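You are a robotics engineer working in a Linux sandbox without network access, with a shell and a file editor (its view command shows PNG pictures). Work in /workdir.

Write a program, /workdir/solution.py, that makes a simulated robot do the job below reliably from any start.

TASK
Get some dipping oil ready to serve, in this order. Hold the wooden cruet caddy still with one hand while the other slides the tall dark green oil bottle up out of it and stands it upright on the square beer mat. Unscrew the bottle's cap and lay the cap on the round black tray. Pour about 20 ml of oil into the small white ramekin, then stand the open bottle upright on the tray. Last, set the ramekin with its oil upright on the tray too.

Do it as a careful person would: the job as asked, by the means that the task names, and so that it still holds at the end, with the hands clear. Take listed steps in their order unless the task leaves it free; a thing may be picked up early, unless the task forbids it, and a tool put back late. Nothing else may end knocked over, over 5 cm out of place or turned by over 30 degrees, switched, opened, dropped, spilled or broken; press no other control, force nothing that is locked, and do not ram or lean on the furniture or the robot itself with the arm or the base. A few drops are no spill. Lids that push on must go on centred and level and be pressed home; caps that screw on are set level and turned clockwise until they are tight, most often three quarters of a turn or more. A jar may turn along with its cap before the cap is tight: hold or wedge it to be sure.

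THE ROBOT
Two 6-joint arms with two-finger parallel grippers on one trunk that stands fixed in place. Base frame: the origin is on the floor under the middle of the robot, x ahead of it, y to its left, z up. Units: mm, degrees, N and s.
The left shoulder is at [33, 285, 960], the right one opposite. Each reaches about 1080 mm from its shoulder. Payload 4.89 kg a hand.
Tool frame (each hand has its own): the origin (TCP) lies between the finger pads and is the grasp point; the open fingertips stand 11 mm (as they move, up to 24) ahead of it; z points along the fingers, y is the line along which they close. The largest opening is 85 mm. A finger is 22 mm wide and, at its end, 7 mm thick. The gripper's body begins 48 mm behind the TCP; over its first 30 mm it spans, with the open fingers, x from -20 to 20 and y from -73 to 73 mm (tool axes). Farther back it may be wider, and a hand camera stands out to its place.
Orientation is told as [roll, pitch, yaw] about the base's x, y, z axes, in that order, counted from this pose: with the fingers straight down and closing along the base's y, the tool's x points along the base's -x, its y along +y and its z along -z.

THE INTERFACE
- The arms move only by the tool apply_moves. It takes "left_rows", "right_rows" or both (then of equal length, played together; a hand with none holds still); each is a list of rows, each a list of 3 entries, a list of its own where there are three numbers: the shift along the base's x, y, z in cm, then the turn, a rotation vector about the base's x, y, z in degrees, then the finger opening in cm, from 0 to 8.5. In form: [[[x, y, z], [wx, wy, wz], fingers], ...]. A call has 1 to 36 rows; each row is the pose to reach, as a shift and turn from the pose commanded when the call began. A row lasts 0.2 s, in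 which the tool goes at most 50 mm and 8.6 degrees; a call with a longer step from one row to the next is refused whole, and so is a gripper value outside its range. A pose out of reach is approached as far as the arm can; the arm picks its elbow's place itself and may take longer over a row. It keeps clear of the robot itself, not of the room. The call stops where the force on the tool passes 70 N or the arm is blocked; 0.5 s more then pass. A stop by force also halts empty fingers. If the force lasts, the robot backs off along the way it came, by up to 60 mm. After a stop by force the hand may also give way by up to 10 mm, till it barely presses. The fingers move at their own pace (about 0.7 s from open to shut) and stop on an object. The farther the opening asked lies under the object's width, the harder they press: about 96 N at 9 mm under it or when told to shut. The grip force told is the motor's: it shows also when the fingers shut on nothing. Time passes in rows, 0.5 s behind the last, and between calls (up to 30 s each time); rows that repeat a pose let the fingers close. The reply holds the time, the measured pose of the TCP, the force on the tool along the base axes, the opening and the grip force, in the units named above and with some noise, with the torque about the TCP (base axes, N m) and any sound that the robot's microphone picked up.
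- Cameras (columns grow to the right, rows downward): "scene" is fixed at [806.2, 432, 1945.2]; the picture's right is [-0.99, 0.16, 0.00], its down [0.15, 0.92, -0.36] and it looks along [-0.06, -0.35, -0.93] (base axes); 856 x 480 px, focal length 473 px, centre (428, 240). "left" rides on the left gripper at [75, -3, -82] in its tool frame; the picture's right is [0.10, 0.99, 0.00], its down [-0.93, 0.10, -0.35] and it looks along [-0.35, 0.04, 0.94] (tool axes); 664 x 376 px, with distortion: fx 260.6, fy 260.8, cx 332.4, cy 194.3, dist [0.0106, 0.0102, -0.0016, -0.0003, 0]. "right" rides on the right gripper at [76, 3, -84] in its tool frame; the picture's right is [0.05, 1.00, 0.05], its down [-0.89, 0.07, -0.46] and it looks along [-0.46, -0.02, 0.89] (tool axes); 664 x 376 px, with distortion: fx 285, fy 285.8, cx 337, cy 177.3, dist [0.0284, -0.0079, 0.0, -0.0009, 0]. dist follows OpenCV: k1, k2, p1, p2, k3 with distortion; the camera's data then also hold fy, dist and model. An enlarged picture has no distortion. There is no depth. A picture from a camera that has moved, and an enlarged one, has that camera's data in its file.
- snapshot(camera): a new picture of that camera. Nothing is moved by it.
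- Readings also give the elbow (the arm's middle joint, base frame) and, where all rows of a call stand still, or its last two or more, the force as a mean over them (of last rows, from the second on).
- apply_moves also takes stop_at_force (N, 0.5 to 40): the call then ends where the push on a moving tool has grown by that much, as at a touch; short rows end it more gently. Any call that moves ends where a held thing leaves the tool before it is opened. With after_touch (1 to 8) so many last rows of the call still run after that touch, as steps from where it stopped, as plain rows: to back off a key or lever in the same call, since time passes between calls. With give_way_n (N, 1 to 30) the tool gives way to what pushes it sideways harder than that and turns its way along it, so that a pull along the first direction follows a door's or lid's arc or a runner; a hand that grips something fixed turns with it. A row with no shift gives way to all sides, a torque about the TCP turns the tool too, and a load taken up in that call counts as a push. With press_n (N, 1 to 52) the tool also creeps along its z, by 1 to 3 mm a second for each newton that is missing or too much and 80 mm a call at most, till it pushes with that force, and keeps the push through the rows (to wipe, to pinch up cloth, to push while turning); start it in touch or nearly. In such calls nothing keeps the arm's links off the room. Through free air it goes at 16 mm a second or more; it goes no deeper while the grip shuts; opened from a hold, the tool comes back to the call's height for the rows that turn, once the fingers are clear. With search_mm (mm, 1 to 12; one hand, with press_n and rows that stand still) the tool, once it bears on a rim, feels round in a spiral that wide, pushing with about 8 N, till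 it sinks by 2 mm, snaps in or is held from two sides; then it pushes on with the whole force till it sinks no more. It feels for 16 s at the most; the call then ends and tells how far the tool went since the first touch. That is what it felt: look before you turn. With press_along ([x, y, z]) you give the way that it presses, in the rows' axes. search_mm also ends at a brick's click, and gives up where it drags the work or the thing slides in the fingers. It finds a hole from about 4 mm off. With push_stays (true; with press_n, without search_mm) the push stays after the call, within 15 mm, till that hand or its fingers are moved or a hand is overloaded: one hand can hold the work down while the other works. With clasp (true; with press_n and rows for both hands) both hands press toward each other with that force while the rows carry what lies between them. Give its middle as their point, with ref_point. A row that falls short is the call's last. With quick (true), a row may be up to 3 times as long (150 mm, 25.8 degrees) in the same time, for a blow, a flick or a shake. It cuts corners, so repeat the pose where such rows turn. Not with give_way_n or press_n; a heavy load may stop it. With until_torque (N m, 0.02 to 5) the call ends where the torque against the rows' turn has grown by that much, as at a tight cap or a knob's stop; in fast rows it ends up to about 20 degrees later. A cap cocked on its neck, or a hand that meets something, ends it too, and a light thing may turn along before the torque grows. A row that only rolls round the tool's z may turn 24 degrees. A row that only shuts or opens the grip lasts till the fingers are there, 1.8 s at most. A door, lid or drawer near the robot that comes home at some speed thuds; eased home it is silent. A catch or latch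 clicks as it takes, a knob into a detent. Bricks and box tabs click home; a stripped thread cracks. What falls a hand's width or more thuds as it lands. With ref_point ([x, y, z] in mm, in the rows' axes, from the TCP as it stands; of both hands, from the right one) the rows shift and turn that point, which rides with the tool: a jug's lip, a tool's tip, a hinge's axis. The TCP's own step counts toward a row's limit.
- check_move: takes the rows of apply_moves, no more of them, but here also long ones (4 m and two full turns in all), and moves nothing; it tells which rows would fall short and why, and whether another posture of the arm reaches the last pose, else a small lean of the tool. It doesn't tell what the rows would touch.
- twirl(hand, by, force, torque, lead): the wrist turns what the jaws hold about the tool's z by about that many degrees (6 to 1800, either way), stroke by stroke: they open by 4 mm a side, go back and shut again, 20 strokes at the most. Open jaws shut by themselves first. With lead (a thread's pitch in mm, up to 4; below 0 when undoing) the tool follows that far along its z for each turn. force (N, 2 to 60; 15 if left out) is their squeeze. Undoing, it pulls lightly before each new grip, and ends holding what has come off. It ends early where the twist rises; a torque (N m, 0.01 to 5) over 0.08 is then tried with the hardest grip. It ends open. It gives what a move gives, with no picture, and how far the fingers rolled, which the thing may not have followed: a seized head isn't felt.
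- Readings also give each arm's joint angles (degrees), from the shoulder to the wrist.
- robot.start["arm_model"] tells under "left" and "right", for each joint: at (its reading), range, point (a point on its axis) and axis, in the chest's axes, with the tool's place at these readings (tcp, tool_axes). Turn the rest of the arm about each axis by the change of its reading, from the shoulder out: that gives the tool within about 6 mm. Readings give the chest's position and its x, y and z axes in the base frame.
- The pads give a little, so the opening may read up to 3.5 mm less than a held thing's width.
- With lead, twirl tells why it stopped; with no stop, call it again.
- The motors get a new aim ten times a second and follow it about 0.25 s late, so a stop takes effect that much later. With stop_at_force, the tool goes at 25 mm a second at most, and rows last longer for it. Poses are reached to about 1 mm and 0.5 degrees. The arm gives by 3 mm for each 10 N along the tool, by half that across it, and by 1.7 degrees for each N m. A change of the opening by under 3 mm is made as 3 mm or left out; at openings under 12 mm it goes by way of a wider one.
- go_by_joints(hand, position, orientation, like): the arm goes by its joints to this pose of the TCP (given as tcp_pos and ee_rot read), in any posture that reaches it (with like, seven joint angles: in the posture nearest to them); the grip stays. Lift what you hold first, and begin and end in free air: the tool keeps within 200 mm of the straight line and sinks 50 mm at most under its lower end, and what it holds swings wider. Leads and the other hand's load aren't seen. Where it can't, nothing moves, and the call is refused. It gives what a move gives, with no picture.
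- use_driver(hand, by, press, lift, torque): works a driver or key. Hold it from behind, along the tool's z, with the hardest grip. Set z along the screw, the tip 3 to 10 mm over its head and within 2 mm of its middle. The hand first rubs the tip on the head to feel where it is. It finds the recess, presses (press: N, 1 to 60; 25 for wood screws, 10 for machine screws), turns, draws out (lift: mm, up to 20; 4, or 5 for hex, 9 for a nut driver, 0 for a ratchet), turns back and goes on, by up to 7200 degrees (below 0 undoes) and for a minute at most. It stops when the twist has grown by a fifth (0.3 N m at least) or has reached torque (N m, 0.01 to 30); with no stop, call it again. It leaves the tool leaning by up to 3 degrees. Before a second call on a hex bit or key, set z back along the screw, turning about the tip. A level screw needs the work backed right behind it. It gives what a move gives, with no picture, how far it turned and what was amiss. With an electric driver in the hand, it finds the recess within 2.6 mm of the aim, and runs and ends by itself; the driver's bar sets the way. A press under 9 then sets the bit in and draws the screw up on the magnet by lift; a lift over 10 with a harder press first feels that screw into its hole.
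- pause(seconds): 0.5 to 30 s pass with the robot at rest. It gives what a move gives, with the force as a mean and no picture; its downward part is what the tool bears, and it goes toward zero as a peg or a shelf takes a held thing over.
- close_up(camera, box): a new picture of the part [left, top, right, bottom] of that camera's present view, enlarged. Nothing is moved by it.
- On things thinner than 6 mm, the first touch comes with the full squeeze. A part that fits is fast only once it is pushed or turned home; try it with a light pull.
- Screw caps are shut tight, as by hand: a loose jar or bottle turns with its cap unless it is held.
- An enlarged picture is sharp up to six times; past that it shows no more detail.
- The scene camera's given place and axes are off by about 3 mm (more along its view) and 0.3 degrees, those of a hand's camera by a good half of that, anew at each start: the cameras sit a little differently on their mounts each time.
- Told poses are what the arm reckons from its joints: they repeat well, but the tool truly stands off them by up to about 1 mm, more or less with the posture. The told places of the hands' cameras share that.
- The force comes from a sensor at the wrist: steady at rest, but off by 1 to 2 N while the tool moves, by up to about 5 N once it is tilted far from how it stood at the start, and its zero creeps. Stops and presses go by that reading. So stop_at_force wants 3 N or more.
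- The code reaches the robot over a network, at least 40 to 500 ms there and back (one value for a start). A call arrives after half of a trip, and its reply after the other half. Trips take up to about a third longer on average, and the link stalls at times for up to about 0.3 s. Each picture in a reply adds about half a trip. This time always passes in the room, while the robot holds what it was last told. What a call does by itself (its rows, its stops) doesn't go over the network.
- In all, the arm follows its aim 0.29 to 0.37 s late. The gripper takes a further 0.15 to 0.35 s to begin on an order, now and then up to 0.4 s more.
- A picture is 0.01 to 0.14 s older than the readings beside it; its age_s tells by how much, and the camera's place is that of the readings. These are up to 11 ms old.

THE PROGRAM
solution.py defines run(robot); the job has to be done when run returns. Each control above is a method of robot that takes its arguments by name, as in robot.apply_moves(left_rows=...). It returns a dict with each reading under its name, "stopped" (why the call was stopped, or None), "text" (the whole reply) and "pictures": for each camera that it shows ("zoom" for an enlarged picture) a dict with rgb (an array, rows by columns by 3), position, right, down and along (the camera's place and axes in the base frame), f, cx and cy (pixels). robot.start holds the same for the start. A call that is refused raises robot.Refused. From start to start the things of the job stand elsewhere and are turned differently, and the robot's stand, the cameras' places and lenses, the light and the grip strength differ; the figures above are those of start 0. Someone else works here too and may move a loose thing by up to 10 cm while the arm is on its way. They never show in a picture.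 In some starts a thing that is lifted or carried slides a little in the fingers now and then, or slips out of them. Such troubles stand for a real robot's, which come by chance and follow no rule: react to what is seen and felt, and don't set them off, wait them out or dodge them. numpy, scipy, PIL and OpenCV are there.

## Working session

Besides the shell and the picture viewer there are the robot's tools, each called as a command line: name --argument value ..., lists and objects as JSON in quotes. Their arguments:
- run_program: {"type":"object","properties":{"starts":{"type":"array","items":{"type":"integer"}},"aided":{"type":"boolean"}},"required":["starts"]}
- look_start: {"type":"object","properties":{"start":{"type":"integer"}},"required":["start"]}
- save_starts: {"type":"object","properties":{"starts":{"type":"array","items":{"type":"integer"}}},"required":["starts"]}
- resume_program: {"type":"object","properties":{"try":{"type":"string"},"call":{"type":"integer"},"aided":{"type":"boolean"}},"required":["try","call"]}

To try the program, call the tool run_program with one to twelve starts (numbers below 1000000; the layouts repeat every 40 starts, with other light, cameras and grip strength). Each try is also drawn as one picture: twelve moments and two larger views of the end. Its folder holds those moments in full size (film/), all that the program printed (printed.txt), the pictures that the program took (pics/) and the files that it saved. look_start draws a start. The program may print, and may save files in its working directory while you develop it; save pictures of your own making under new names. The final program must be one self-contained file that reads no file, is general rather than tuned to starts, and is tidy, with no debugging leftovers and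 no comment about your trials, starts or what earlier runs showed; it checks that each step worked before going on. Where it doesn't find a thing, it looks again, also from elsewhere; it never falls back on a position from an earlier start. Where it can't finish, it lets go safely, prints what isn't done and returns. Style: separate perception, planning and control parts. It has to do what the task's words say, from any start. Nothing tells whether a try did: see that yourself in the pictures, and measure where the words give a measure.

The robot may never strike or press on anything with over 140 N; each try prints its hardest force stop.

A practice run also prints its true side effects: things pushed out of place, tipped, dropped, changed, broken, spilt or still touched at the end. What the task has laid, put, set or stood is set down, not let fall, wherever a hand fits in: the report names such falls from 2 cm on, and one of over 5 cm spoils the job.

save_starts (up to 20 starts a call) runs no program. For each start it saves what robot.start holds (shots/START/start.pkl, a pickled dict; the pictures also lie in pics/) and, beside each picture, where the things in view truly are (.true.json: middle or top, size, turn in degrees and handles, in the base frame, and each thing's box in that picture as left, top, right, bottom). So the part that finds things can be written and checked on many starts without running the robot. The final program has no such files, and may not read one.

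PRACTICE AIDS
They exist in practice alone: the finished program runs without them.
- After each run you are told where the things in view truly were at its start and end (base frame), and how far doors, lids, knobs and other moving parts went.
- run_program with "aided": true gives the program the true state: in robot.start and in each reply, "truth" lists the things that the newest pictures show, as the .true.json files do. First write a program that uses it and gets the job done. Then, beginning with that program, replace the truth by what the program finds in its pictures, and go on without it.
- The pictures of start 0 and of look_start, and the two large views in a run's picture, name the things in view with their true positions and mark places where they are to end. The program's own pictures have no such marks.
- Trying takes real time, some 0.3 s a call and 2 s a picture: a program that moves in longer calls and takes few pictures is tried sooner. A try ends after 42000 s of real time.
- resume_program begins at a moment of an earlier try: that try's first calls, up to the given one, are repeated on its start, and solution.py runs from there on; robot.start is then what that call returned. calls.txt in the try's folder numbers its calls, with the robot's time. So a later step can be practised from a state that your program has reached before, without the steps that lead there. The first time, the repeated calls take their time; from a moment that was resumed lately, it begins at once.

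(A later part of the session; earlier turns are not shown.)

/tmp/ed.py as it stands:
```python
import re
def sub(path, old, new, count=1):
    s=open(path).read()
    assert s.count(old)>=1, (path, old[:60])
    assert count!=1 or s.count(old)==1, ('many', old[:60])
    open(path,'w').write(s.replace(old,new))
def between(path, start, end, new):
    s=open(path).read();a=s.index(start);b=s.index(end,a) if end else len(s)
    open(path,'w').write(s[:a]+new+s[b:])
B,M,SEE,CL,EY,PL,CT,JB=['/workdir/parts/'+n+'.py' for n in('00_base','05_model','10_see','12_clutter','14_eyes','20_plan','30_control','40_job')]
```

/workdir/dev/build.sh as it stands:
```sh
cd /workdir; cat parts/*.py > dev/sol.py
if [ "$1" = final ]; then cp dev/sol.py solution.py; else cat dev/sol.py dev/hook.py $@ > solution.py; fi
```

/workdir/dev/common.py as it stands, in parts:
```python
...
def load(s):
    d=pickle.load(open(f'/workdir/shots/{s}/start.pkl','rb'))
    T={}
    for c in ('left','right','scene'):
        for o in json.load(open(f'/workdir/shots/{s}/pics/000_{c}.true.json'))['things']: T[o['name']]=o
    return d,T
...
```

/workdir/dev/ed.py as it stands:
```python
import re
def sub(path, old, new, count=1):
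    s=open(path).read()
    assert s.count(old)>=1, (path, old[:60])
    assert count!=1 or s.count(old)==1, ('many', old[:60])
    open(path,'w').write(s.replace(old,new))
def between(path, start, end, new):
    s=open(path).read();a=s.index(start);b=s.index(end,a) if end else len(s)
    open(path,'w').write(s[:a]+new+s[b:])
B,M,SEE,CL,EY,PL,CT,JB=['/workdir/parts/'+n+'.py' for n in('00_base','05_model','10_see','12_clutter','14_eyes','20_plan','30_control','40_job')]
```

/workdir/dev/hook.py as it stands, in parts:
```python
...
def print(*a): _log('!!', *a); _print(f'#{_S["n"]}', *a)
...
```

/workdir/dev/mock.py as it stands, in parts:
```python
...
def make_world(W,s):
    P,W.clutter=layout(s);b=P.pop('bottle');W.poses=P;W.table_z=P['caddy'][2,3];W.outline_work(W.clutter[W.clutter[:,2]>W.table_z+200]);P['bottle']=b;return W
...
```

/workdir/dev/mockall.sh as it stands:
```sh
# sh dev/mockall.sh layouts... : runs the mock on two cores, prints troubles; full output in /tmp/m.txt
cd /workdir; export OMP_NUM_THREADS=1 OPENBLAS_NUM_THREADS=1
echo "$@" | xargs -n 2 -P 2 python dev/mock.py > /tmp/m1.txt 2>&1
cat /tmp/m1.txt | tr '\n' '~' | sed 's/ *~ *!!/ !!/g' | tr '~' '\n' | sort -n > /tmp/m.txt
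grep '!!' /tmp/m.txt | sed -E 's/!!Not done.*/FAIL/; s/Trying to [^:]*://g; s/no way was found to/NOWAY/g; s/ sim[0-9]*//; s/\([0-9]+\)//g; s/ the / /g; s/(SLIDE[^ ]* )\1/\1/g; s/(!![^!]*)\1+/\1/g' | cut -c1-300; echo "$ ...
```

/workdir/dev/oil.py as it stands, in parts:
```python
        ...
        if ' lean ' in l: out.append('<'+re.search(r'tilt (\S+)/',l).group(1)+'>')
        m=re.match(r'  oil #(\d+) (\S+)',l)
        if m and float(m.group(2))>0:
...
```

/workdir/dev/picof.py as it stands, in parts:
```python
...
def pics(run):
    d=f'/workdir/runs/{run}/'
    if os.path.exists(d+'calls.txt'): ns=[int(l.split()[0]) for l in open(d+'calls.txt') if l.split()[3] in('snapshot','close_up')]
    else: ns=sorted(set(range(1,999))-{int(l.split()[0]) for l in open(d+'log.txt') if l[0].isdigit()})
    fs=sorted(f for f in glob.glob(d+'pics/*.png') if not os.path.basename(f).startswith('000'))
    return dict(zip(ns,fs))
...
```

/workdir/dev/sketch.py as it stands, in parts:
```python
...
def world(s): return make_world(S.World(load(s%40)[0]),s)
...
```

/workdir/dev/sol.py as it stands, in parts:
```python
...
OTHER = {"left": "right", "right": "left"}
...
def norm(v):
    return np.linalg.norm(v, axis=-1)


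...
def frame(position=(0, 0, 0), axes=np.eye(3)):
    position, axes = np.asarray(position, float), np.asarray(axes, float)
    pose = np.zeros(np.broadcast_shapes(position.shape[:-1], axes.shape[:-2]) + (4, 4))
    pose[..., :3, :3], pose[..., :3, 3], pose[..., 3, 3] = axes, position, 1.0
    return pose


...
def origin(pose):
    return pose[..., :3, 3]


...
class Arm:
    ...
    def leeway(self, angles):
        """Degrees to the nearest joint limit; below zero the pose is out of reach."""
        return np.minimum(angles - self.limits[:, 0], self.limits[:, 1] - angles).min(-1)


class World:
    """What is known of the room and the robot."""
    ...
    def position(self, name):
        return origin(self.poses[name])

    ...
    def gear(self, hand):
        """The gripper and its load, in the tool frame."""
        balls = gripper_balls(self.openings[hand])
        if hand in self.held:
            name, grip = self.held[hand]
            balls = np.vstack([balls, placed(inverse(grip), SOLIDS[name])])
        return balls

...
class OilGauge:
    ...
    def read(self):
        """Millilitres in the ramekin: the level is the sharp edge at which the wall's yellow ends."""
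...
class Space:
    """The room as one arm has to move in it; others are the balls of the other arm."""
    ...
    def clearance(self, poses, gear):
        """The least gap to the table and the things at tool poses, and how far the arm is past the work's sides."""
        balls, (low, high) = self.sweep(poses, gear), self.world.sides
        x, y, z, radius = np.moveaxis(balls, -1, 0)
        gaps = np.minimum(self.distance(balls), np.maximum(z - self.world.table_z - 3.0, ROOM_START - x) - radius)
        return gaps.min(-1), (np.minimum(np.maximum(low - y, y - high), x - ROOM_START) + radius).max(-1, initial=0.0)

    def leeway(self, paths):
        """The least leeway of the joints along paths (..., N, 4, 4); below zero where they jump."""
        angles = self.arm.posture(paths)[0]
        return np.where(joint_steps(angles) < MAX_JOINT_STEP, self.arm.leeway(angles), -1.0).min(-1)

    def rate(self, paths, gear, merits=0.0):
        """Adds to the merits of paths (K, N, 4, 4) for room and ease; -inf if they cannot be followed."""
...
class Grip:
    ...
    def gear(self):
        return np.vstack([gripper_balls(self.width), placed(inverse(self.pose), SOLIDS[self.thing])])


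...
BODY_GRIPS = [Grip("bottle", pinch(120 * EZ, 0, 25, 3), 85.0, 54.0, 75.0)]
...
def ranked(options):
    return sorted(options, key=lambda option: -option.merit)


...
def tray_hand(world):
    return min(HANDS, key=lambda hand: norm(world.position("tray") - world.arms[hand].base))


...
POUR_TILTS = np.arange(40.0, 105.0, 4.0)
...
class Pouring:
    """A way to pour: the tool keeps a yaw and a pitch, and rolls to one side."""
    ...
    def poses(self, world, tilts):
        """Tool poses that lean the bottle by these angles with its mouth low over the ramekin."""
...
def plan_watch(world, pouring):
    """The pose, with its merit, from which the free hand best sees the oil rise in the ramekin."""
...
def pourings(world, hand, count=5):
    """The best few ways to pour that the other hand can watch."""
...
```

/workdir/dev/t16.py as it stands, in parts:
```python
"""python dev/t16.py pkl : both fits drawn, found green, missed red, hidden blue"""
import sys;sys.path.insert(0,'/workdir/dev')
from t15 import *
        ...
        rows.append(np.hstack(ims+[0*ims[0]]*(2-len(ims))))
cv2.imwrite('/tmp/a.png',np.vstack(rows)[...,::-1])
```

run_program --starts '[168,172,174,177,179,180]' --aided true

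```text
start 168: the program ran to its end; ended at 643 s after 349 calls; force stops 0; side effects: oil ramekin tipped; spilled 28 ml or g; oil ramekin is still touched; something was spilt; picture: runs/033_start168/film.png
truly, at the start (base frame, mm): cruet caddy middle [878.0, 213.0, 929.0], turned 11.0 degrees; tall oil bottle middle [845.0, 209.0, 901.0], turned -85.0 degrees; beer mat middle [909.0, -186.0, 737.0], turned 112.0 degrees; round tray middle [758.0, 740.0, 749.0], turned -177.0 degrees; ramekin middle [638.0, 204.0, 759.0], turned 29.0 degrees
truly, at the end (base frame, mm): cruet caddy middle [877.0, 213.0, 929.0], turned 11.0 degrees; tall oil bottle middle [815.0, 661.0, 897.0], turned -49.0 degrees; beer mat middle [909.0, -186.0, 737.0], turned 112.0 degrees; round tray middle [758.0, 740.0, 749.0], turned -177.0 degrees; ramekin middle [883.0, 772.0, 1307.0], turned -93.0 degrees
truly, parts that move: menu left panel turns from 172 (shut) to 0 (open) degrees: 41 at the start, 41 to 41 on the way, 41 at the end; menu right panel turns from 172 (shut) to 0 (open) degrees: 43 at the start, 43 to 43 on the way, 43 at the end
#171 slid [ 1.9 -7.6  3.6  0. ] 54
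#196 slid [1.3 1.1 4.3 0. ] 49
#238 slid [ 0.7  2.9  3.3 -0. ] 31
#334 Done, with about 26 ml of oil in the ramekin.
#334 END cap [752. 626. 751.] tilt 0 bottle [815. 661. 897.] tilt 0 ramekin [685. 693. 763.] tilt 0 tray [758. 740. 749.] tilt 0 gauge 25.7
#347 ramekin tilt 128.12381262799272

start 172: the program ran to its end; ended at 681 s after 432 calls; force stops 0; side effects: oil ramekin tipped; spilled 21 ml or g; oil ramekin is still touched; something was spilt; picture: runs/033_start172/film.png
truly, at the start (base frame, mm): cruet caddy middle [926.0, 7.0, 930.0], turned 174.0 degrees; tall oil bottle middle [965.0, 6.0, 902.0], turned 119.0 degrees; beer mat middle [972.0, -183.0, 738.0], turned -107.0 degrees; round tray middle [770.0, 345.0, 750.0], turned 90.0 degrees; ramekin middle [690.0, -255.0, 761.0], turned -60.0 degrees
truly, at the end (base frame, mm): cruet caddy middle [926.0, 7.0, 930.0], turned 174.0 degrees; tall oil bottle middle [805.0, 237.0, 898.0], turned -136.0 degrees; beer mat middle [972.0, -183.0, 738.0], turned -107.0 degrees; round tray middle [769.0, 345.0, 750.0], turned 90.0 degrees; ramekin middle [886.0, 261.0, 1325.0], turned -1.0 degrees
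truly, parts that move: menu left panel turns from 172 (shut) to 0 (open) degrees: 41 at the start, 41 to 41 on the way, 41 at the end; menu right panel turns from 172 (shut) to 0 (open) degrees: 43 at the start, 43 to 43 on the way, 43 at the end
#157 slid [-1.1 -9.9 -4.6 -0. ] 37
#178 slid [ 2.   4.5  3.6 -0. ] 45
#191 slid [ 1.6  3.7  3.5 -0. ] 53
#236 slid [ 0.1 -6.2 -1.1  0. ] 25
#241 slid [1.2 3.3 3.4 0. ] 46
#250 slid [ 0.6  0.1  3.5 -0. ] 51
#263 slid [1.2 1.1 3.  0. ] 62
#272 slid [1.5 2.9 3.1 0. ] 49
#285 slid [1.1 2.  4.7 0. ] 53
#407 MOVED ramekin [673. 326. 768.] by [ 0.  0. -3.] tilt 0
#417 Done, with about 21 ml of oil in the ramekin.
#417 END cap [722. 228. 753.] tilt 0 bottle [805. 237. 898.] tilt 0 ramekin [673. 326. 765.] tilt 0 tray [770. 345. 750.] tilt 0 gauge 21.4
#430 ramekin tilt 127.28099163162177

start 174: the program crashed; ended at 658 s after 356 calls; force stops 0; side effects: oil ramekin tipped; spilled 12 ml or g; oil ramekin is still touched; something was spilt; picture: runs/033_start174/film.png
truly, at the start (base frame, mm): cruet caddy middle [773.0, 76.0, 929.0], turned 161.0 degrees; tall oil bottle middle [808.0, 73.0, 900.0], turned 124.0 degrees; beer mat middle [904.0, -240.0, 737.0], turned -35.0 degrees; round tray middle [837.0, 427.0, 748.0], turned -20.0 degrees; ramekin middle [971.0, 29.0, 759.0], turned 114.0 degrees; lid middle [808.0, 73.0, 1049.0], turned 124.0 degrees
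truly, at the end (base frame, mm): cruet caddy middle [773.0, 77.0, 929.0], turned 161.0 degrees; tall oil bottle middle [771.0, 353.0, 897.0], turned 35.0 degrees; beer mat middle [904.0, -240.0, 737.0], turned -35.0 degrees; round tray middle [837.0, 427.0, 748.0], turned -20.0 degrees; ramekin middle [811.0, 422.0, 1264.0], turned 44.0 degrees
truly, parts that move: menu right panel turns from 172 (shut) to 0 (open) degrees: 43 at the start, 43 to 43 on the way, 43 at the end; menu left panel turns from 172 (shut) to 0 (open) degrees: 41 at the start, 41 to 41 on the way, 41 at the end
#256 slid [-1.3 -7.7 -0.  -0. ] 31
#333 MOVED ramekin [866. 442. 768.] by [ 0. -1. -5.] tilt 0
#343 Done, with about 20 ml of oil in the ramekin.
#343 END cap [723. 408. 751.] tilt 0 bottle [771. 353. 897.] tilt 0 ramekin [866. 441. 763.] tilt 0 tray [837. 427. 748.] tilt 0 gauge 20.0
Traceback (most recent call last):
  File "solution.py", line 2458, in run
    job.hands.play(h, W.tools[h] @ turn(EZ, np.linspace(0, 170, 24)[1:]))
    ~~~~~~~~~~~~~~^^^^^^^^^^^^^^^^^^^^^^^^^^^^^^^^^^^^^^^^^^^^^^^^^^^^^^^
  File "solution.py", line 1839, in play
    stopped = self.call("apply_moves", **{hand + "_rows": rows}, **options)
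  File "solution.py", line 2394, in <lambda>
    f = getattr(cls, name); setattr(cls, name, lambda *a, **k: g(f, *a, **k))
                                                               ~^^^^^^^^^^^^
  File "solution.py", line 2401, in _
    try: return f(self, control, **a)
                ~^^^^^^^^^^^^^^^^^^^^
  File "solution.py", line 1821, in call
    self.reply = getattr(self.robot, control)(**arguments)
                 ~~~~~~~~~~~~~~~~~~~~~~~~~~~~^^^^^^^^^^^^^
  File "solution.py", line 2384, in f
    r = getattr(s.r, k)(**a); _S['n'] += 1; W = _S['job'].world
Refused: row 1 steps farther than a row can; nothing moved

start 177: the program crashed; ended at 558 s after 340 calls; force stops 0; side effects: oil ramekin tipped; spilled 8 ml or g; oil ramekin is still touched; something was spilt; picture: runs/033_start177/film.png
truly, at the start (base frame, mm): cruet caddy middle [909.0, 0.0, 931.0], turned 153.0 degrees; tall oil bottle middle [944.0, -32.0, 902.0], turned -107.0 degrees; beer mat middle [955.0, -360.0, 739.0], turned 34.0 degrees; round tray middle [753.0, 408.0, 751.0], turned -91.0 degrees; ramekin middle [817.0, -208.0, 761.0], turned 30.0 degrees
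truly, at the end (base frame, mm): cruet caddy middle [909.0, 0.0, 931.0], turned 153.0 degrees; tall oil bottle middle [646.0, 347.0, 899.0], turned -127.0 degrees; beer mat middle [955.0, -360.0, 739.0], turned 34.0 degrees; round tray middle [753.0, 408.0, 751.0], turned -91.0 degrees; ramekin middle [779.0, 314.0, 1243.0], turned -11.0 degrees
truly, parts that move: menu left panel turns from 172 (shut) to 0 (open) degrees: 41 at the start, 41 to 41 on the way, 41 at the end; menu right panel turns from 172 (shut) to 0 (open) degrees: 43 at the start, 43 to 43 on the way, 43 at the end
#327 Done, with about 25 ml of oil in the ramekin.
#327 END cap [705. 279. 753.] tilt 0 bottle [646. 347. 899.] tilt 0 ramekin [815. 330. 765.] tilt 0 tray [753. 408. 751.] tilt 0 gauge 25.5
Traceback (most recent call last):
  File "solution.py", line 2458, in run
    job.hands.play(h, W.tools[h] @ turn(EZ, np.linspace(0, 170, 24)[1:]))
    ~~~~~~~~~~~~~~^^^^^^^^^^^^^^^^^^^^^^^^^^^^^^^^^^^^^^^^^^^^^^^^^^^^^^^
  File "solution.py", line 1839, in play
    stopped = self.call("apply_moves", **{hand + "_rows": rows}, **options)
  File "solution.py", line 2394, in <lambda>
    f = getattr(cls, name); setattr(cls, name, lambda *a, **k: g(f, *a, **k))
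                                                               ~^^^^^^^^^^^^
  File "solution.py", line 2401, in _
    try: return f(self, control, **a)
                ~^^^^^^^^^^^^^^^^^^^^
  File "solution.py", line 1821, in call
    self.reply = getattr(self.robot, control)(**arguments)
                 ~~~~~~~~~~~~~~~~~~~~~~~~~~~~^^^^^^^^^^^^^
  File "solution.py", line 2384, in f
    r = getattr(s.r, k)(**a); _S['n'] += 1; W = _S['job'].world
Refused: row 1 steps farther than a row can; nothing moved

start 179: the program ran to its end; ended at 766 s after 458 calls; force stops 0; side effects: oil ramekin tipped; spilled 20 ml or g; oil ramekin is still touched; something was spilt; picture: runs/033_start179/film.png
truly, at the start (base frame, mm): cruet caddy middle [938.0, 214.0, 946.0], turned -16.0 degrees; tall oil bottle middle [900.0, 217.0, 918.0], turned -150.0 degrees; beer mat middle [888.0, -283.0, 754.0], turned -102.0 degrees; round tray middle [748.0, 593.0, 766.0], turned -20.0 degrees; ramekin middle [734.0, -211.0, 776.0], turned 31.0 degrees
truly, at the end (base frame, mm): cruet caddy middle [938.0, 213.0, 946.0], turned -15.0 degrees; tall oil bottle middle [817.0, 505.0, 914.0], turned -115.0 degrees; beer mat middle [888.0, -283.0, 754.0], turned -102.0 degrees; round tray middle [748.0, 593.0, 766.0], turned -20.0 degrees; ramekin middle [890.0, 479.0, 1328.0], turned -36.0 degrees
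truly, parts that move: menu right panel turns from 172 (shut) to 0 (open) degrees: 43 at the start, 43 to 43 on the way, 43 at the end; menu left panel turns from 172 (shut) to 0 (open) degrees: 41 at the start, 41 to 41 on the way, 41 at the end
#160 slid [ 0. -2. -2.  0.] 42
#173 slid [-0.5 -5.  -3.7  0. ] 43
#242 slid [-2.4  1.  -2.3  0. ] 36
#433 MOVED ramekin [686. 518. 786.] by [ 1. -1. -6.] tilt 0
#443 Done, with about 21 ml of oil in the ramekin.
#443 END cap [872. 570. 768.] tilt 0 bottle [817. 505. 914.] tilt 0 ramekin [687. 517. 780.] tilt 0 tray [748. 593. 766.] tilt 0 gauge 21.0
#456 ramekin tilt 125.58320199287319

start 180: the program ran to its end; ended at 629 s after 345 calls; force stops 0; side effects: oil ramekin tipped; spilled 19 ml or g; oil ramekin is still touched; something was spilt; picture: runs/033_start180/film.png
truly, at the start (base frame, mm): cruet caddy middle [945.0, 128.0, 942.0], turned 123.0 degrees; tall oil bottle middle [965.0, 97.0, 914.0], turned 45.0 degrees; beer mat middle [918.0, -184.0, 751.0], turned -90.0 degrees; round tray middle [818.0, 529.0, 761.0], turned 91.0 degrees; ramekin middle [599.0, -169.0, 773.0], turned -87.0 degrees
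truly, at the end (base frame, mm): cruet caddy middle [948.0, 128.0, 942.0], turned 124.0 degrees; tall oil bottle middle [856.0, 425.0, 910.0], turned 29.0 degrees; beer mat middle [918.0, -184.0, 751.0], turned -90.0 degrees; round tray middle [818.0, 529.0, 761.0], turned 91.0 degrees; ramekin middle [846.0, 563.0, 1300.0], turned 130.0 degrees
truly, parts that move: menu right panel turns from 172 (shut) to 0 (open) degrees: 43 at the start, 43 to 43 on the way, 43 at the end; menu left panel turns from 172 (shut) to 0 (open) degrees: 41 at the start, 41 to 41 on the way, 41 at the end
#150 slid [ -3.5 -10.   -0.7   0. ] 18
#183 slid [ 2.6  7.6 -0.1  0. ] 21
#330 Done, with about 21 ml of oil in the ramekin.
#330 END cap [711. 591. 765.] tilt 0 bottle [856. 425. 910.] tilt 0 ramekin [739. 482. 777.] tilt 0 tray [818. 529. 761.] tilt 0 gauge 20.6
#343 ramekin tilt 125.90927870836953
```

```bash
cd /workdir && for r in runs/03[123]*; do echo $r $(grep -E '^  dash|^!! slid' $r/log.txt | sed -E 's/  dash //; s/ -> /:/; s/ x/x/; s/!! slid \[ *\S+ +\S+ +(\S+).*/S(\1)/' | awk '!/^(6|7)/' | tr '\n' ' '); done; tail -4 runs/033_start177/log.txt | cut -c1-260; tail -3 runs/033_start177/calls.txt | cut -c1-300
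```

```text
runs/031_start161
runs/031_start162 80.82x3:0.0 82.57x3:0.0 83.80x3:0.0 84.90x3:0.0 86.00x3:0.0 87.10x3:0.0 88.20x3:0.0 89.30x3:0.0 S(0.2) 89.40x3:0.0 90.50x3:0.0 91.60x3:6.9 91.47x2:7.8 91.79x2:8.4 92.16x1:8.4 92.61x1:8.0 93.06x2:9.2 93.34x1:13.1 S(-0.7) 91.84x1:16.9 91.37x1:16.8 91.82x1:17.0 92.22x1:14.5 92.67x1:14.8 93.05x1:21.2 S(1.2)
runs/031_start163 80.82x3:0.0 82.57x3:0.0 83.80x3:0.0 84.90x3:0.0 86.00x3:0.0 87.10x3:0.0 88.20x3:0.0 89.30x3:0.0 90.40x3:0.2 91.50x3:6.4 91.42x2:8.4 91.60x1:7.8 92.05x2:8.3 92.42x1:13.7 91.57x1:12.7 92.02x1:14.4 92.04x1:14.2 92.49x1:15.9 92.53x1:20.2
runs/031_start165 80.82x3:0.0 82.57x3:0.0 83.80x3:0.0 84.90x3:0.0 86.00x3:0.0 87.10x3:0.0 88.20x3:0.0 89.30x3:0.0 90.40x3:0.0 91.50x3:0.3 92.60x3:5.9 92.57x2:8.3 92.70x1:8.4 93.12x1:8.3 93.57x1:8.0 94.02x1:8.6 94.35x1:14.9 93.25x1:16.0 93.44x1:19.3
runs/031_start166 S(-1.) 80.82x3:0.0 82.57x3:0.0 83.80x3:0.0 84.90x3:0.0 86.00x3:0.0 87.10x3:0.0 88.20x3:0.0 89.30x3:0.0 90.40x3:0.0 91.50x3:0.3 91.92x3:6.3 91.87x2:7.2 92.20x2:7.8 92.57x2:8.3 92.94x1:8.2 93.39x1:8.6 93.75x1:14.8 92.68x1:14.7 93.13x1:14.9 93.54x1:15.8 93.77x1:18.0 93.69x1:21.2
runs/032_start161 80.82x3:0.0 82.57x3:0.0 83.80x3:0.0 84.90x3:0.0 86.00x3:0.0 87.10x3:0.0 88.20x3:0.0 89.30x3:0.0 90.40x3:0.0 91.50x3:0.0 92.60x3:0.0 93.70x3:7.8 93.48x2:6.1 93.93x2:11.1 93.71x1:11.2 94.14x1:15.6 93.50x1:16.1 93.84x1:16.8 94.11x1:17.2 94.46x1:20.4
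runs/032_start162 80.82x3:0.0 82.57x3:0.0 83.80x3:0.0 84.90x3:0.0 86.00x3:0.0 S(0.3) 86.10x3:0.0 87.20x3:0.0 88.30x3:0.0 89.40x3:0.0 90.50x3:0.0 91.60x3:6.4 91.51x2:7.8 91.77x2:7.8 92.22x2:7.8 92.66x2:8.3 93.04x1:9.0 93.33x1:13.1 92.78x1:13.1 93.23x1:14.3 S(0.7) 92.39x1:18.4 91.83x1:18.3 92.28x1:18.4 92.71x1:18.2 93.16x1:15.2 93.61x1:20.1
runs/032_start165 80.82x3:0.0 82.57x3:0.0 83.80x3:0.0 84.90x3:0.0 86.00x3:0.0 87.10x3:0.0 88.20x3:0.0 89.30x3:0.0 90.40x3:0.0 91.50x3:2.9 91.71x2:7.5 91.54x2:8.1 91.90x1:8.4 92.29x1:8.1 92.74x1:8.5 93.11x1:8.5 93.55x1:8.4 94.00x1:12.1 93.55x1:17.5 92.67x1:20.0
runs/032_start166 80.82x3:0.0 82.57x3:0.0 83.80x3:0.0 84.90x3:0.0 86.00x3:0.0 87.10x3:0.0 88.20x3:0.0 89.30x3:0.0 90.40x3:0.0 91.50x3:0.4 91.92x3:5.8 91.91x2:5.6 92.36x2:7.9 92.50x2:7.4 92.95x2:8.5 93.26x1:8.4 93.71x1:10.6 93.62x1:14.0 93.23x1:15.0 93.44x1:15.2 93.83x1:16.3 94.01x1:20.5
runs/032_start167 S(1.8) S(1.2) S(1.2) 80.82x3:0.0 82.57x3:0.0 83.80x3:0.0 84.90x3:0.0 86.00x3:0.0 87.10x3:0.0 88.20x3:0.0 89.30x3:0.0 90.40x3:0.0 91.50x3:1.9 91.79x3:7.1 91.80x2:8.1 92.11x1:7.7 92.56x2:8.6 92.89x1:11.3 92.67x1:14.5 92.35x1:14.9 92.70x1:15.2 93.07x1:16.4 93.22x1:20.9
runs/033_start168 80.82x3:0.0 82.57x3:0.0 83.80x3:0.0 84.90x3:0.0 S(3.6) 85.00x3:0.0 86.10x3:0.0 87.20x3:0.0 88.30x3:0.0 89.40x3:0.0 90.50x3:0.0 S(4.3) 90.60x3:0.0 91.70x3:0.0 92.80x3:0.5 93.21x3:2.8 93.46x2:5.0 93.62x2:7.8 93.69x2:8.1 94.10x1:8.5 94.45x1:8.1 94.90x1:25.7 S(3.3)
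runs/033_start172 S(-4.6) 81.90x3:0.0 83.33x3:0.0 84.43x3:0.0 85.53x3:0.0 S(3.6) 85.63x3:0.0 86.73x3:0.0 87.83x3:0.0 S(3.5) 87.93x3:0.0 89.03x3:0.0 90.13x3:0.0 91.23x3:0.0 92.33x3:0.0 93.43x3:3.5 93.58x2:7.6 93.48x2:8.3 93.83x1:7.6 94.28x2:8.5 94.62x1:8.7 S(-1.1) 94.03x1:13.0 S(3.4) 92.44x1:15.5 92.27x1:15.5 S(3.5) 91.72x1:15.5 92.17x1:15.4 92.62x1:15.4 S(3.) 92.07x1:15.5 92.50x1:15.7 S(3.1) 91.89x1:15.4 92.34x1:15.3 92.79x1:14.1 S(4.7) 92.24x1:16.0 92.23x1:15.9 92.68x1:15.9 93.12x1:16.0 93.55x1:14.7 94.00x1:16.1 94.12x1:16.9 94.35x1:21.4
runs/033_start174 80.82x3:0.0 82.57x3:0.0 83.80x3:0.0 84.90x3:0.0 86.00x3:0.0 87.10x3:0.0 88.20x3:0.0 89.30x3:0.0 90.40x3:0.0 91.50x3:4.2 91.59x2:7.8 91.56x2:8.3 91.94x1:8.2 92.39x1:8.2 92.84x1:7.2 93.29x2:15.0 92.68x1:14.4 93.13x1:16.6 93.06x1:20.0 S(-0.)
runs/033_start177 80.82x3:0.0 82.57x3:0.0 83.80x3:0.0 84.90x3:0.0 86.00x3:0.0 87.10x3:0.0 88.20x3:0.0 89.30x3:0.0 90.40x3:0.0 91.50x3:0.5 91.91x3:2.7 92.17x2:5.5 92.24x2:6.7 92.53x2:8.6 92.73x1:6.6 93.18x2:8.6 93.37x1:10.7 93.29x1:12.2 93.38x1:12.1 93.83x1:12.4 94.19x1:15.7 93.84x1:16.6 94.07x1:25.5
runs/033_start179 S(-2.) S(-3.7) 80.29x3:1.8 81.08x3:2.0 81.74x3:1.9 82.35x3:1.9 82.88x3:2.0 83.34x3:1.8 83.79x3:2.0 84.23x3:2.1 84.67x2:1.9 85.12x3:1.9 85.57x3:1.8 86.02x3:1.8 86.47x3:1.9 86.91x3:1.8 S(-2.3) 86.36x3:1.8 86.81x3:1.8 87.26x3:1.8 87.71x3:1.8 88.16x3:1.6 88.61x3:1.8 89.05x3:1.6 89.50x3:1.7 89.94x3:1.8 90.38x3:1.8 90.83x3:1.8 91.28x3:2.3 91.68x2:2.6 92.09x2:2.5 92.54x2:5.1 92.64x2:8.2 92.66x1:7.8 93.11x2:8.1 93.52x1:8.5 93.87x1:14.5 92.86x1:16.7 92.78x1:16.7 93.22x1:15.4 93.67x1:21.0
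runs/033_start180 80.82x3:0.0 S(-0.7) 81.57x3:0.0 83.10x3:0.0 84.20x3:0.0 85.30x3:0.0 86.40x3:0.0 87.50x3:0.0 88.60x3:0.0 89.70x3:0.0 S(-0.1) 89.80x3:0.0 90.90x3:0.0 92.00x3:0.0 93.10x3:8.0 92.87x1:7.9 93.32x2:8.6 93.67x1:14.4 92.70x1:16.9 92.53x1:16.8 92.98x1:14.9 93.43x1:16.4 93.53x1:20.6
337 552.3 l carry 17 [ 750.   334.8 1250.2] F [-0.6 -0.1 -3.2] M [0.0, -0.16, 0.0] w 7.4   ramekin off [-1.2 -1.8  2.6] tilt 0.4/2
338 556.1 l run 24 [ 807.4  335.1 1278.8] F [-2.9 -1.5 -3.3] M [-0.01, -0.18, 0.35] w 7.4  {'left hand out of reach, approached as far as the arm can': 'row 15 (row 15: joint 3 at its end (1 is at the shoulder); short by 6.0 mm and 4.0 degrees)'} ramekin off [
339 558.2 l run 22 [ 808.1  334.3 1278.2] F [-2.7 -1.4 -3.1] M [-0.01, -0.16, 0.33] w 7.4  {'left hand out of reach, approached as far as the arm can': 'row 6 (row 6: joint 6 at its end (1 is at the shoulder); short by 1.0 mm and 8.0 degrees)'} ramekin off [-2
339 558.2 l run 1 [ 808.1  334.3 1278.2] F [-2.7 -1.4 -3.1] M [-0.01, -0.16, 0.33] w 7.4  {'left hand out of reach, approached as far as the arm can': 'row 6 (row 6: joint 6 at its end (1 is at the shoulder); short by 1.0 mm and 8.0 degrees)'} ramekin off [-2.
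337 552.3 s apply_moves
338 556.1 s apply_moves
339 558.2 s apply_moves
```

```bash
cd /workdir && cat dev/picof.py; cat dev/mont.py; ls dev; grep '^  oil' runs/033_start177/log.txt | tail -15 | tr '\n' ' '
```

```text
"""python dev/picof.py run call... -> picture paths of these calls"""
import sys,glob,os,re
def pics(run):
    d=f'/workdir/runs/{run}/'
    if os.path.exists(d+'calls.txt'): ns=[int(l.split()[0]) for l in open(d+'calls.txt') if l.split()[3] in('snapshot','close_up')]
    else: ns=sorted(set(range(1,999))-{int(l.split()[0]) for l in open(d+'log.txt') if l[0].isdigit()})
    fs=sorted(f for f in glob.glob(d+'pics/*.png') if not os.path.basename(f).startswith('000'))
    return dict(zip(ns,fs))
if __name__=='__main__':
    p=pics(sys.argv[1]);print(*[p[int(n)] for n in sys.argv[2:]])
import sys,cv2,numpy as np
out,cols,scale=sys.argv[1],int(sys.argv[2]),float(sys.argv[3])
ims=[]
for f in sys.argv[4:]:
    im=cv2.imread(f); im=cv2.resize(im,None,fx=scale,fy=scale,interpolation=cv2.INTER_AREA if scale<1 else cv2.INTER_CUBIC)
    cv2.putText(im,f.split('/')[-1][:-4],(3,14),0,0.45,(0,255,255),1); ims.append(im)
h=max(i.shape[0] for i in ims);w=max(i.shape[1] for i in ims)
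rows=(len(ims)+cols-1)//cols
M=np.zeros((rows*h,cols*w,3),np.uint8)
for k,i in enumerate(ims): M[(k//cols)*h:(k//cols)*h+i.shape[0],(k%cols)*w:(k%cols)*w+i.shape[1]]=i
cv2.imwrite(out,M)
allclutter.py
build.sh
cache
common.py
dropcap.py
dump.py
ed.py
explib.py
hook.py
menus.py
mock.py
mockall.sh
mont.py
moved.py
oil.py
picof.py
replay.py
seg.sh
sketch.py
slides.py
slipbottle.py
sol.py
t1.py
t10.py
t11.py
t12.py
t13.py
t14.py
t15.py
t16.py
t17.py
t18.py
t19.py
t2.py
t20.py
t21.py
t22.py
t23.py
t24.py
t25.py
t26.py
t3.py
t4.py
t5.py
t6.py
t7.py
t8.py
t9.py
truemenu.py
  oil #189 0.0   oil #193 0.5   oil #197 2.7   oil #201 5.5   oil #205 6.7   oil #209 8.6   oil #213 6.6   oil #217 8.6   oil #221 10.7   oil #225 12.2   oil #229 12.1   oil #233 12.4   oil #237 15.7   oil #241 16.6   oil #245 25.5 
```

```bash
cd /workdir && cat > dev/oilmont.py <<'EOF'
"""python dev/oilmont.py RUN [count] : the last gauge pictures with their readings -> /tmp/a.png"""
import sys,re,cv2,numpy as np;sys.path.insert(0,'/workdir/dev')
from picof import pics
run=sys.argv[1];P=pics(run);R=re.findall(r'oil #(\d+) (\S+)',open(f'/workdir/runs/{run}/log.txt').read())[-int((sys.argv+[12])[2]):];ims=[]
for n,v in R:
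    im=cv2.imread(P[int(n)])[::-1,::-1];h,w=im.shape[:2];im=cv2.resize(im[h//8:h*3//4,w//7:-w//7],(450,330));cv2.putText(im,f'#{n} {v}',(3,18),0,.6,(0,255,255),2);ims.append(im)
while len(ims)%4: ims.append(0*ims[0])
cv2.imwrite('/tmp/a.png',np.vstack([np.hstack(ims[i:i+4]) for i in range(0,len(ims),4)]))
EOF
python dev/oilmont.py 033_start177
```

```text
(no output)
```

View /tmp/a.png

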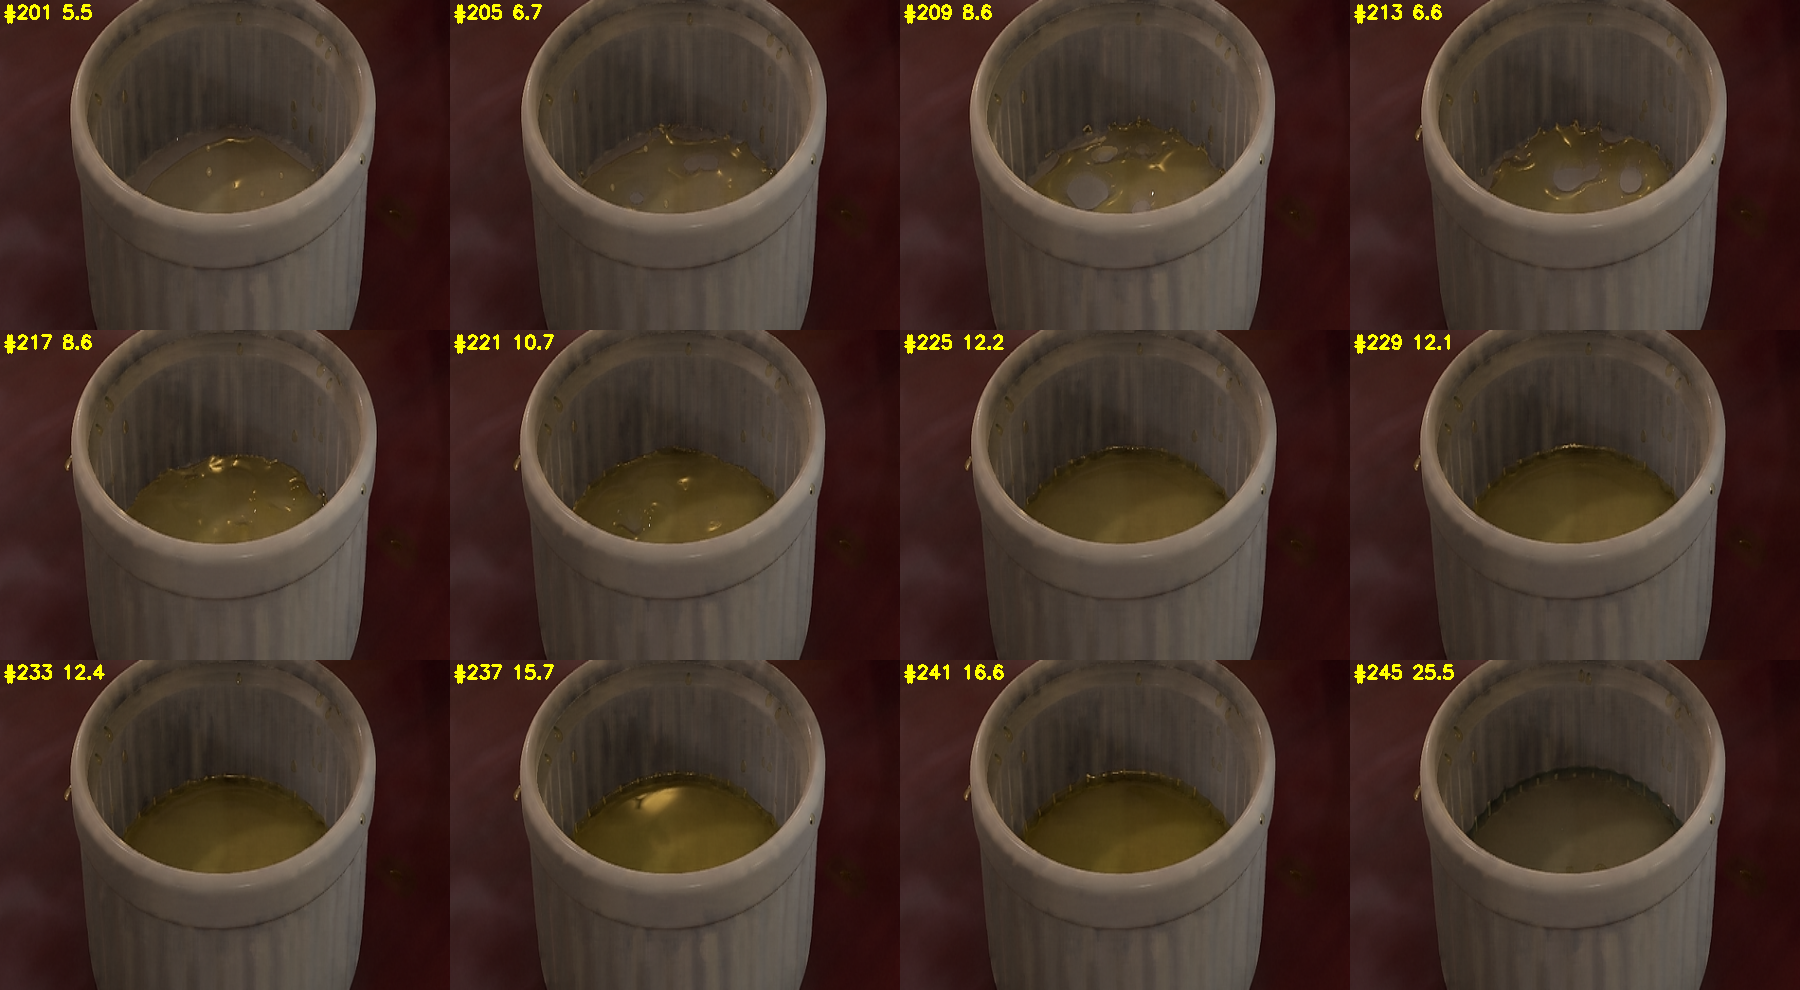

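```bash
cd /workdir && for r in 168 172 179 180; do python dev/oilmont.py 033_start$r 8; cp /tmp/a.png /tmp/o$r.png; done; python dev/mont.py /tmp/a.png 2 0.55 /tmp/o1??.png
```

```text
(no output)
```

View /tmp/a.png

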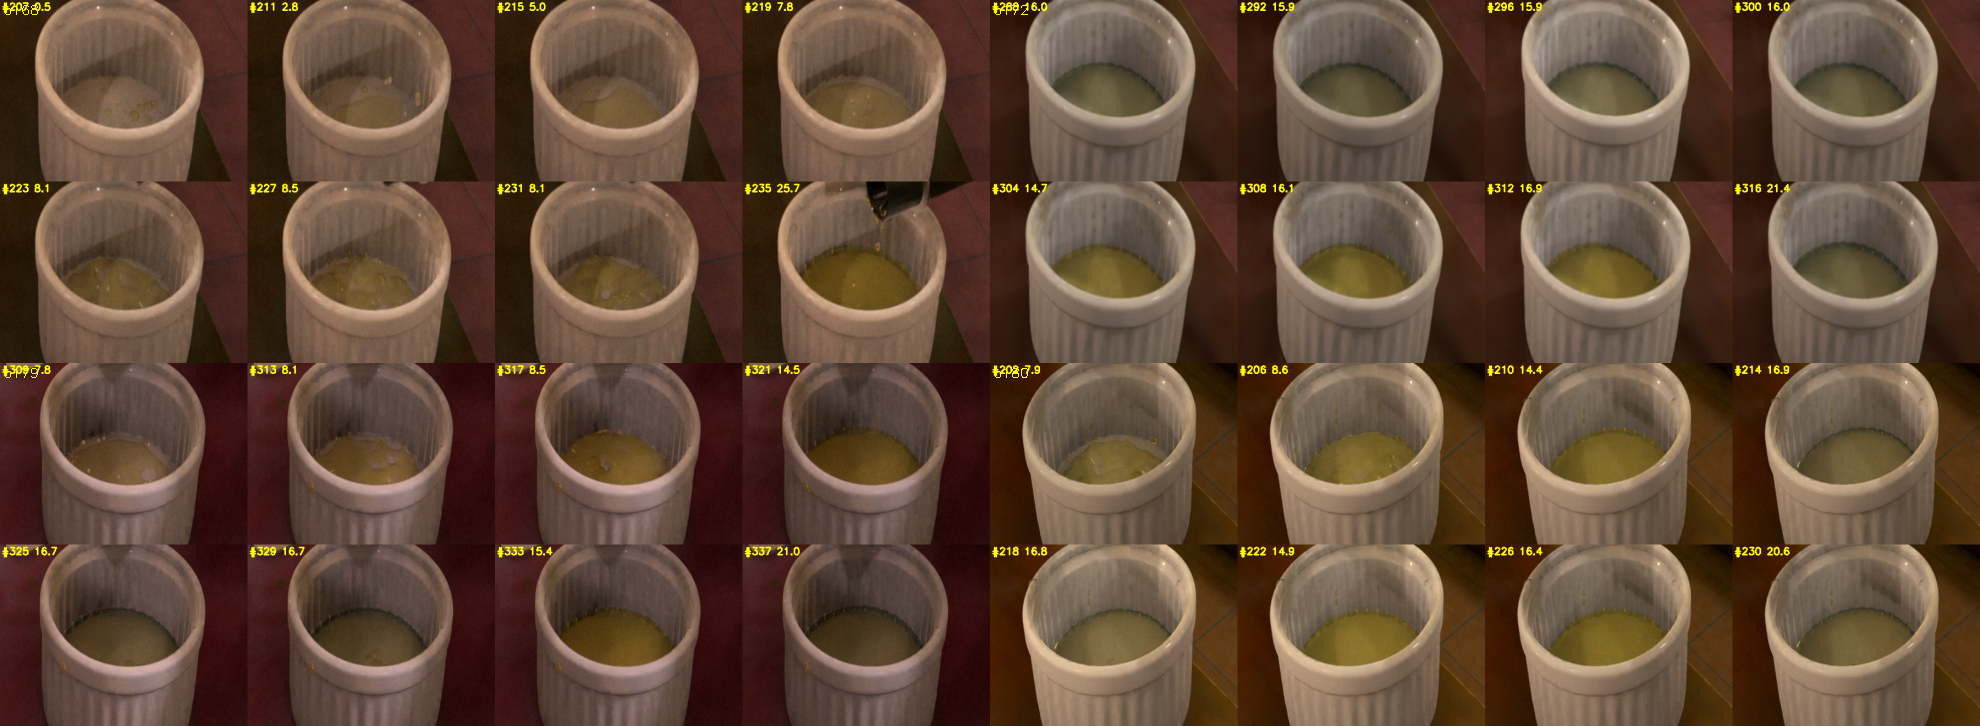

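```bash
cd /workdir && cat > dev/t27.py <<'EOF'
"""pour choices on the saved layouts"""
import sys;sys.path.insert(0,'/workdir/dev')
from mock import *
out=[]
for s in map(int,sys.argv[1:]):
    W=make_world(S.World(load(s%40)[0]),s);h=S.OTHER[S.tray_hand(W)];W.poses['bottle']=S.frame(W.position('mat'));W.held[h]='bottle',S.BODY_GRIPS[0].pose;W.openings[h]=54.
    t=time.time();o=S.ranked(S.pourings(W,h))
    if not o: out.append(f'{s}:none');continue
    p=o[0];c=S.Space(W,h,['ramekin']);P=p.poses(W,S.POUR_TILTS);v,m=S.plan_watch(W,p);r=S.origin(v@W.arms[S.OTHER[h]].mount)-W.position('ramekin')
    out.append(f'{s}:p{p.pitch} y{p.yaw} c{c.clearance(P,W.gear(h))[0].min():.0f} l{c.leeway(P):.0f} w{S.norm(r):.0f}')
print(' | '.join(out))
EOF
python dev/t27.py $(seq 0 39)
python - <<'EOF'
import sys; sys.path.insert(0, '/workdir/dev')
from ed import *
between(PL, 'def pourings(', '    for index in np.argsort(-merits)[:np.isfinite', '''def pourings(world, hand, count=5):
    """The best few ways to pour that the other hand can watch.

    The flatter the tool, the less the bottle's lean changes if it swivels between the fingers.
    """
    ways = [Pouring(0.0, hand, *way) for way in product(range(-130, 131, 10), (10, 16, 25, 35, 45, 55), (1, -1))]
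    paths, options = np.array([way.poses(world, POUR_TILTS) for way in ways]), []
    steadiness = np.array([20.0 - 0.7 * way.pitch for way in ways])
    merits = Space(world, hand, ["ramekin"]).rate(paths, world.gear(hand), steadiness)
''')
EOF
sh dev/build.sh; python dev/t27.py $(seq 0 39)
```

```text
0:p35 y0 c30 l45 w245 | 1:p55 y130 c32 l50 w335 | 2:p35 y0 c30 l32 w245 | 3:p55 y130 c32 l44 w335 | 4:p45 y-20 c31 l34 w245 | 5:p35 y-20 c30 l43 w335 | 6:p35 y-10 c30 l43 w245 | 7:p45 y-10 c31 l25 w245 | 8:p55 y130 c32 l43 w335 | 9:none | 10:p55 y-50 c32 l19 w335 | 11:p55 y130 c32 l43 w335 | 12:p35 y0 c30 l30 w245 | 13:p35 y-10 c30 l43 w245 | 14:p25 y0 c13 l8 w585 | 15:p45 y-20 c31 l37 w335 | 16:p35 y10 c30 l45 w245 | 17:p35 y-10 c30 l44 w245 | 18:p35 y-10 c30 l43 w245 | 19:p45 y-30 c31 l30 w335 | 20:p55 y-40 c32 l19 w245 | 21:p35 y-10 c30 l45 w245 | 22:p35 y80 c30 l40 w335 | 23:p55 y130 c32 l43 w335 | 24:p35 y20 c30 l42 w585 | 25:p35 y-10 c30 l45 w245 | 26:p35 y0 c30 l43 w245 | 27:p45 y-10 c31 l24 w245 | 28:p55 y120 c32 l43 w335 | 29:p45 y-80 c31 l17 w335 | 30:p35 y-10 c30 l30 w245 | 31:p35 y10 c30 l45 w245 | 32:p55 y130 c32 l44 w335 | 33:p55 y130 c32 l45 w335 | 34:p45 y-20 c31 l35 w245 | 35:p55 y130 c32 l43 w245 | 36:p35 y0 c30 l32 w245 | 37:p55 y130 c32 l44 w335 | 38:p55 y130 c32 l48 w335 | 39:p55 y130 c32 l44 w335
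0:p10 y130 c12 l26 w245 | 1:p10 y110 c12 l25 w335 | 2:p10 y100 c12 l14 w335 | 3:p10 y130 c12 l21 w245 | 4:p25 y-10 c13 l41 w245 | 5:p25 y-20 c12 l48 w335 | 6:p25 y0 c13 l47 w245 | 7:p10 y-130 c12 l26 w585 | 8:p16 y130 c21 l9 w335 | 9:none | 10:p10 y-130 c12 l21 w585 | 11:p16 y130 c21 l13 w245 | 12:p10 y100 c12 l17 w335 | 13:p10 y130 c12 l34 w335 | 14:p25 y0 c13 l8 w585 | 15:p10 y120 c12 l31 w335 | 16:p10 y130 c12 l18 w335 | 17:p10 y130 c12 l35 w335 | 18:p25 y0 c13 l46 w245 | 19:p10 y-120 c12 l19 w585 | 20:p10 y-130 c12 l15 w245 | 21:p25 y0 c13 l47 w245 | 22:p25 y60 c12 l31 w446 | 23:p10 y130 c12 l14 w245 | 24:p25 y20 c12 l40 w585 | 25:p10 y120 c12 l28 w335 | 26:p10 y130 c12 l29 w335 | 27:p16 y-110 c21 l11 w585 | 28:p25 y90 c29 l22 w335 | 29:p10 y-80 c12 l6 w445 | 30:p10 y100 c12 l26 w335 | 31:p10 y130 c12 l15 w245 | 32:p10 y130 c12 l23 w245 | 33:p10 y130 c12 l25 w245 | 34:p16 y130 c21 l44 w335 | 35:p10 y130 c12 l18 w245 | 36:p10 y-90 c12 l14 w445 | 37:p10 y130 c12 l24 w245 | 38:p10 y130 c12 l36 w335 | 39:p10 y130 c12 l17 w245
```

```bash
cd /workdir && python - <<'EOF'
import sys; sys.path.insert(0, '/workdir/dev')
from ed import *
sub(PL, '(10, 16, 25, 35, 45, 55), (1, -1))]', '(15, 26, 35, 45, 55), (1, -1))]')
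sub(PL, 'np.array([20.0 - 0.7 * way.pitch for way in ways])', 'np.interp([way.pitch for way in ways], (15, 26, 35, 55), (15, 11, -2, -16))')
EOF
sh dev/build.sh; python dev/t27.py $(seq 0 39); time sh dev/mockall.sh $(seq 0 39)
```

```text
0:p15 y130 c20 l27 w245 | 1:p15 y110 c20 l25 w335 | 2:p26 y10 c19 l39 w245 | 3:p26 y130 c29 l25 w245 | 4:p26 y-10 c17 l41 w245 | 5:p26 y-20 c17 l48 w335 | 6:p26 y0 c17 l46 w245 | 7:p26 y-10 c17 l31 w245 | 8:p26 y90 c29 l27 w335 | 9:none | 10:p15 y110 c20 l12 w335 | 11:p26 y130 c29 l18 w245 | 12:p26 y0 c18 l34 w245 | 13:p15 y130 c20 l35 w335 | 14:p26 y0 c17 l6 w585 | 15:p15 y120 c20 l32 w335 | 16:p26 y130 c29 l23 w335 | 17:p26 y130 c29 l41 w335 | 18:p26 y0 c17 l46 w245 | 19:p26 y-20 c18 l35 w335 | 20:p15 y-130 c20 l36 w585 | 21:p26 y0 c17 l48 w245 | 22:p26 y60 c17 l31 w446 | 23:p26 y130 c29 l21 w245 | 24:p26 y20 c17 l41 w585 | 25:p15 y120 c20 l29 w335 | 26:p15 y130 c20 l30 w335 | 27:p26 y-30 c19 l26 w245 | 28:p26 y90 c29 l22 w335 | 29:p26 y-80 c29 l9 w335 | 30:p15 y100 c20 l27 w335 | 31:p26 y130 c29 l21 w245 | 32:p26 y130 c29 l27 w245 | 33:p15 y130 c20 l26 w245 | 34:p15 y130 c20 l43 w335 | 35:p26 y130 c29 l23 w245 | 36:p26 y10 c17 l42 w245 | 37:p15 y130 c20 l24 w245 | 38:p15 y130 c20 l38 w335 | 39:p26 y130 c29 l22 w245
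10 cpu17 L+cad m45 lean0 R+bot R- R+bot L- !! right hand finds no clear way watch(246,41,-145) R- L+ram L-
1 troubled, 0 failed of 40
real	6m25.774s
user	12m12.152s
sys	0m15.913s
```

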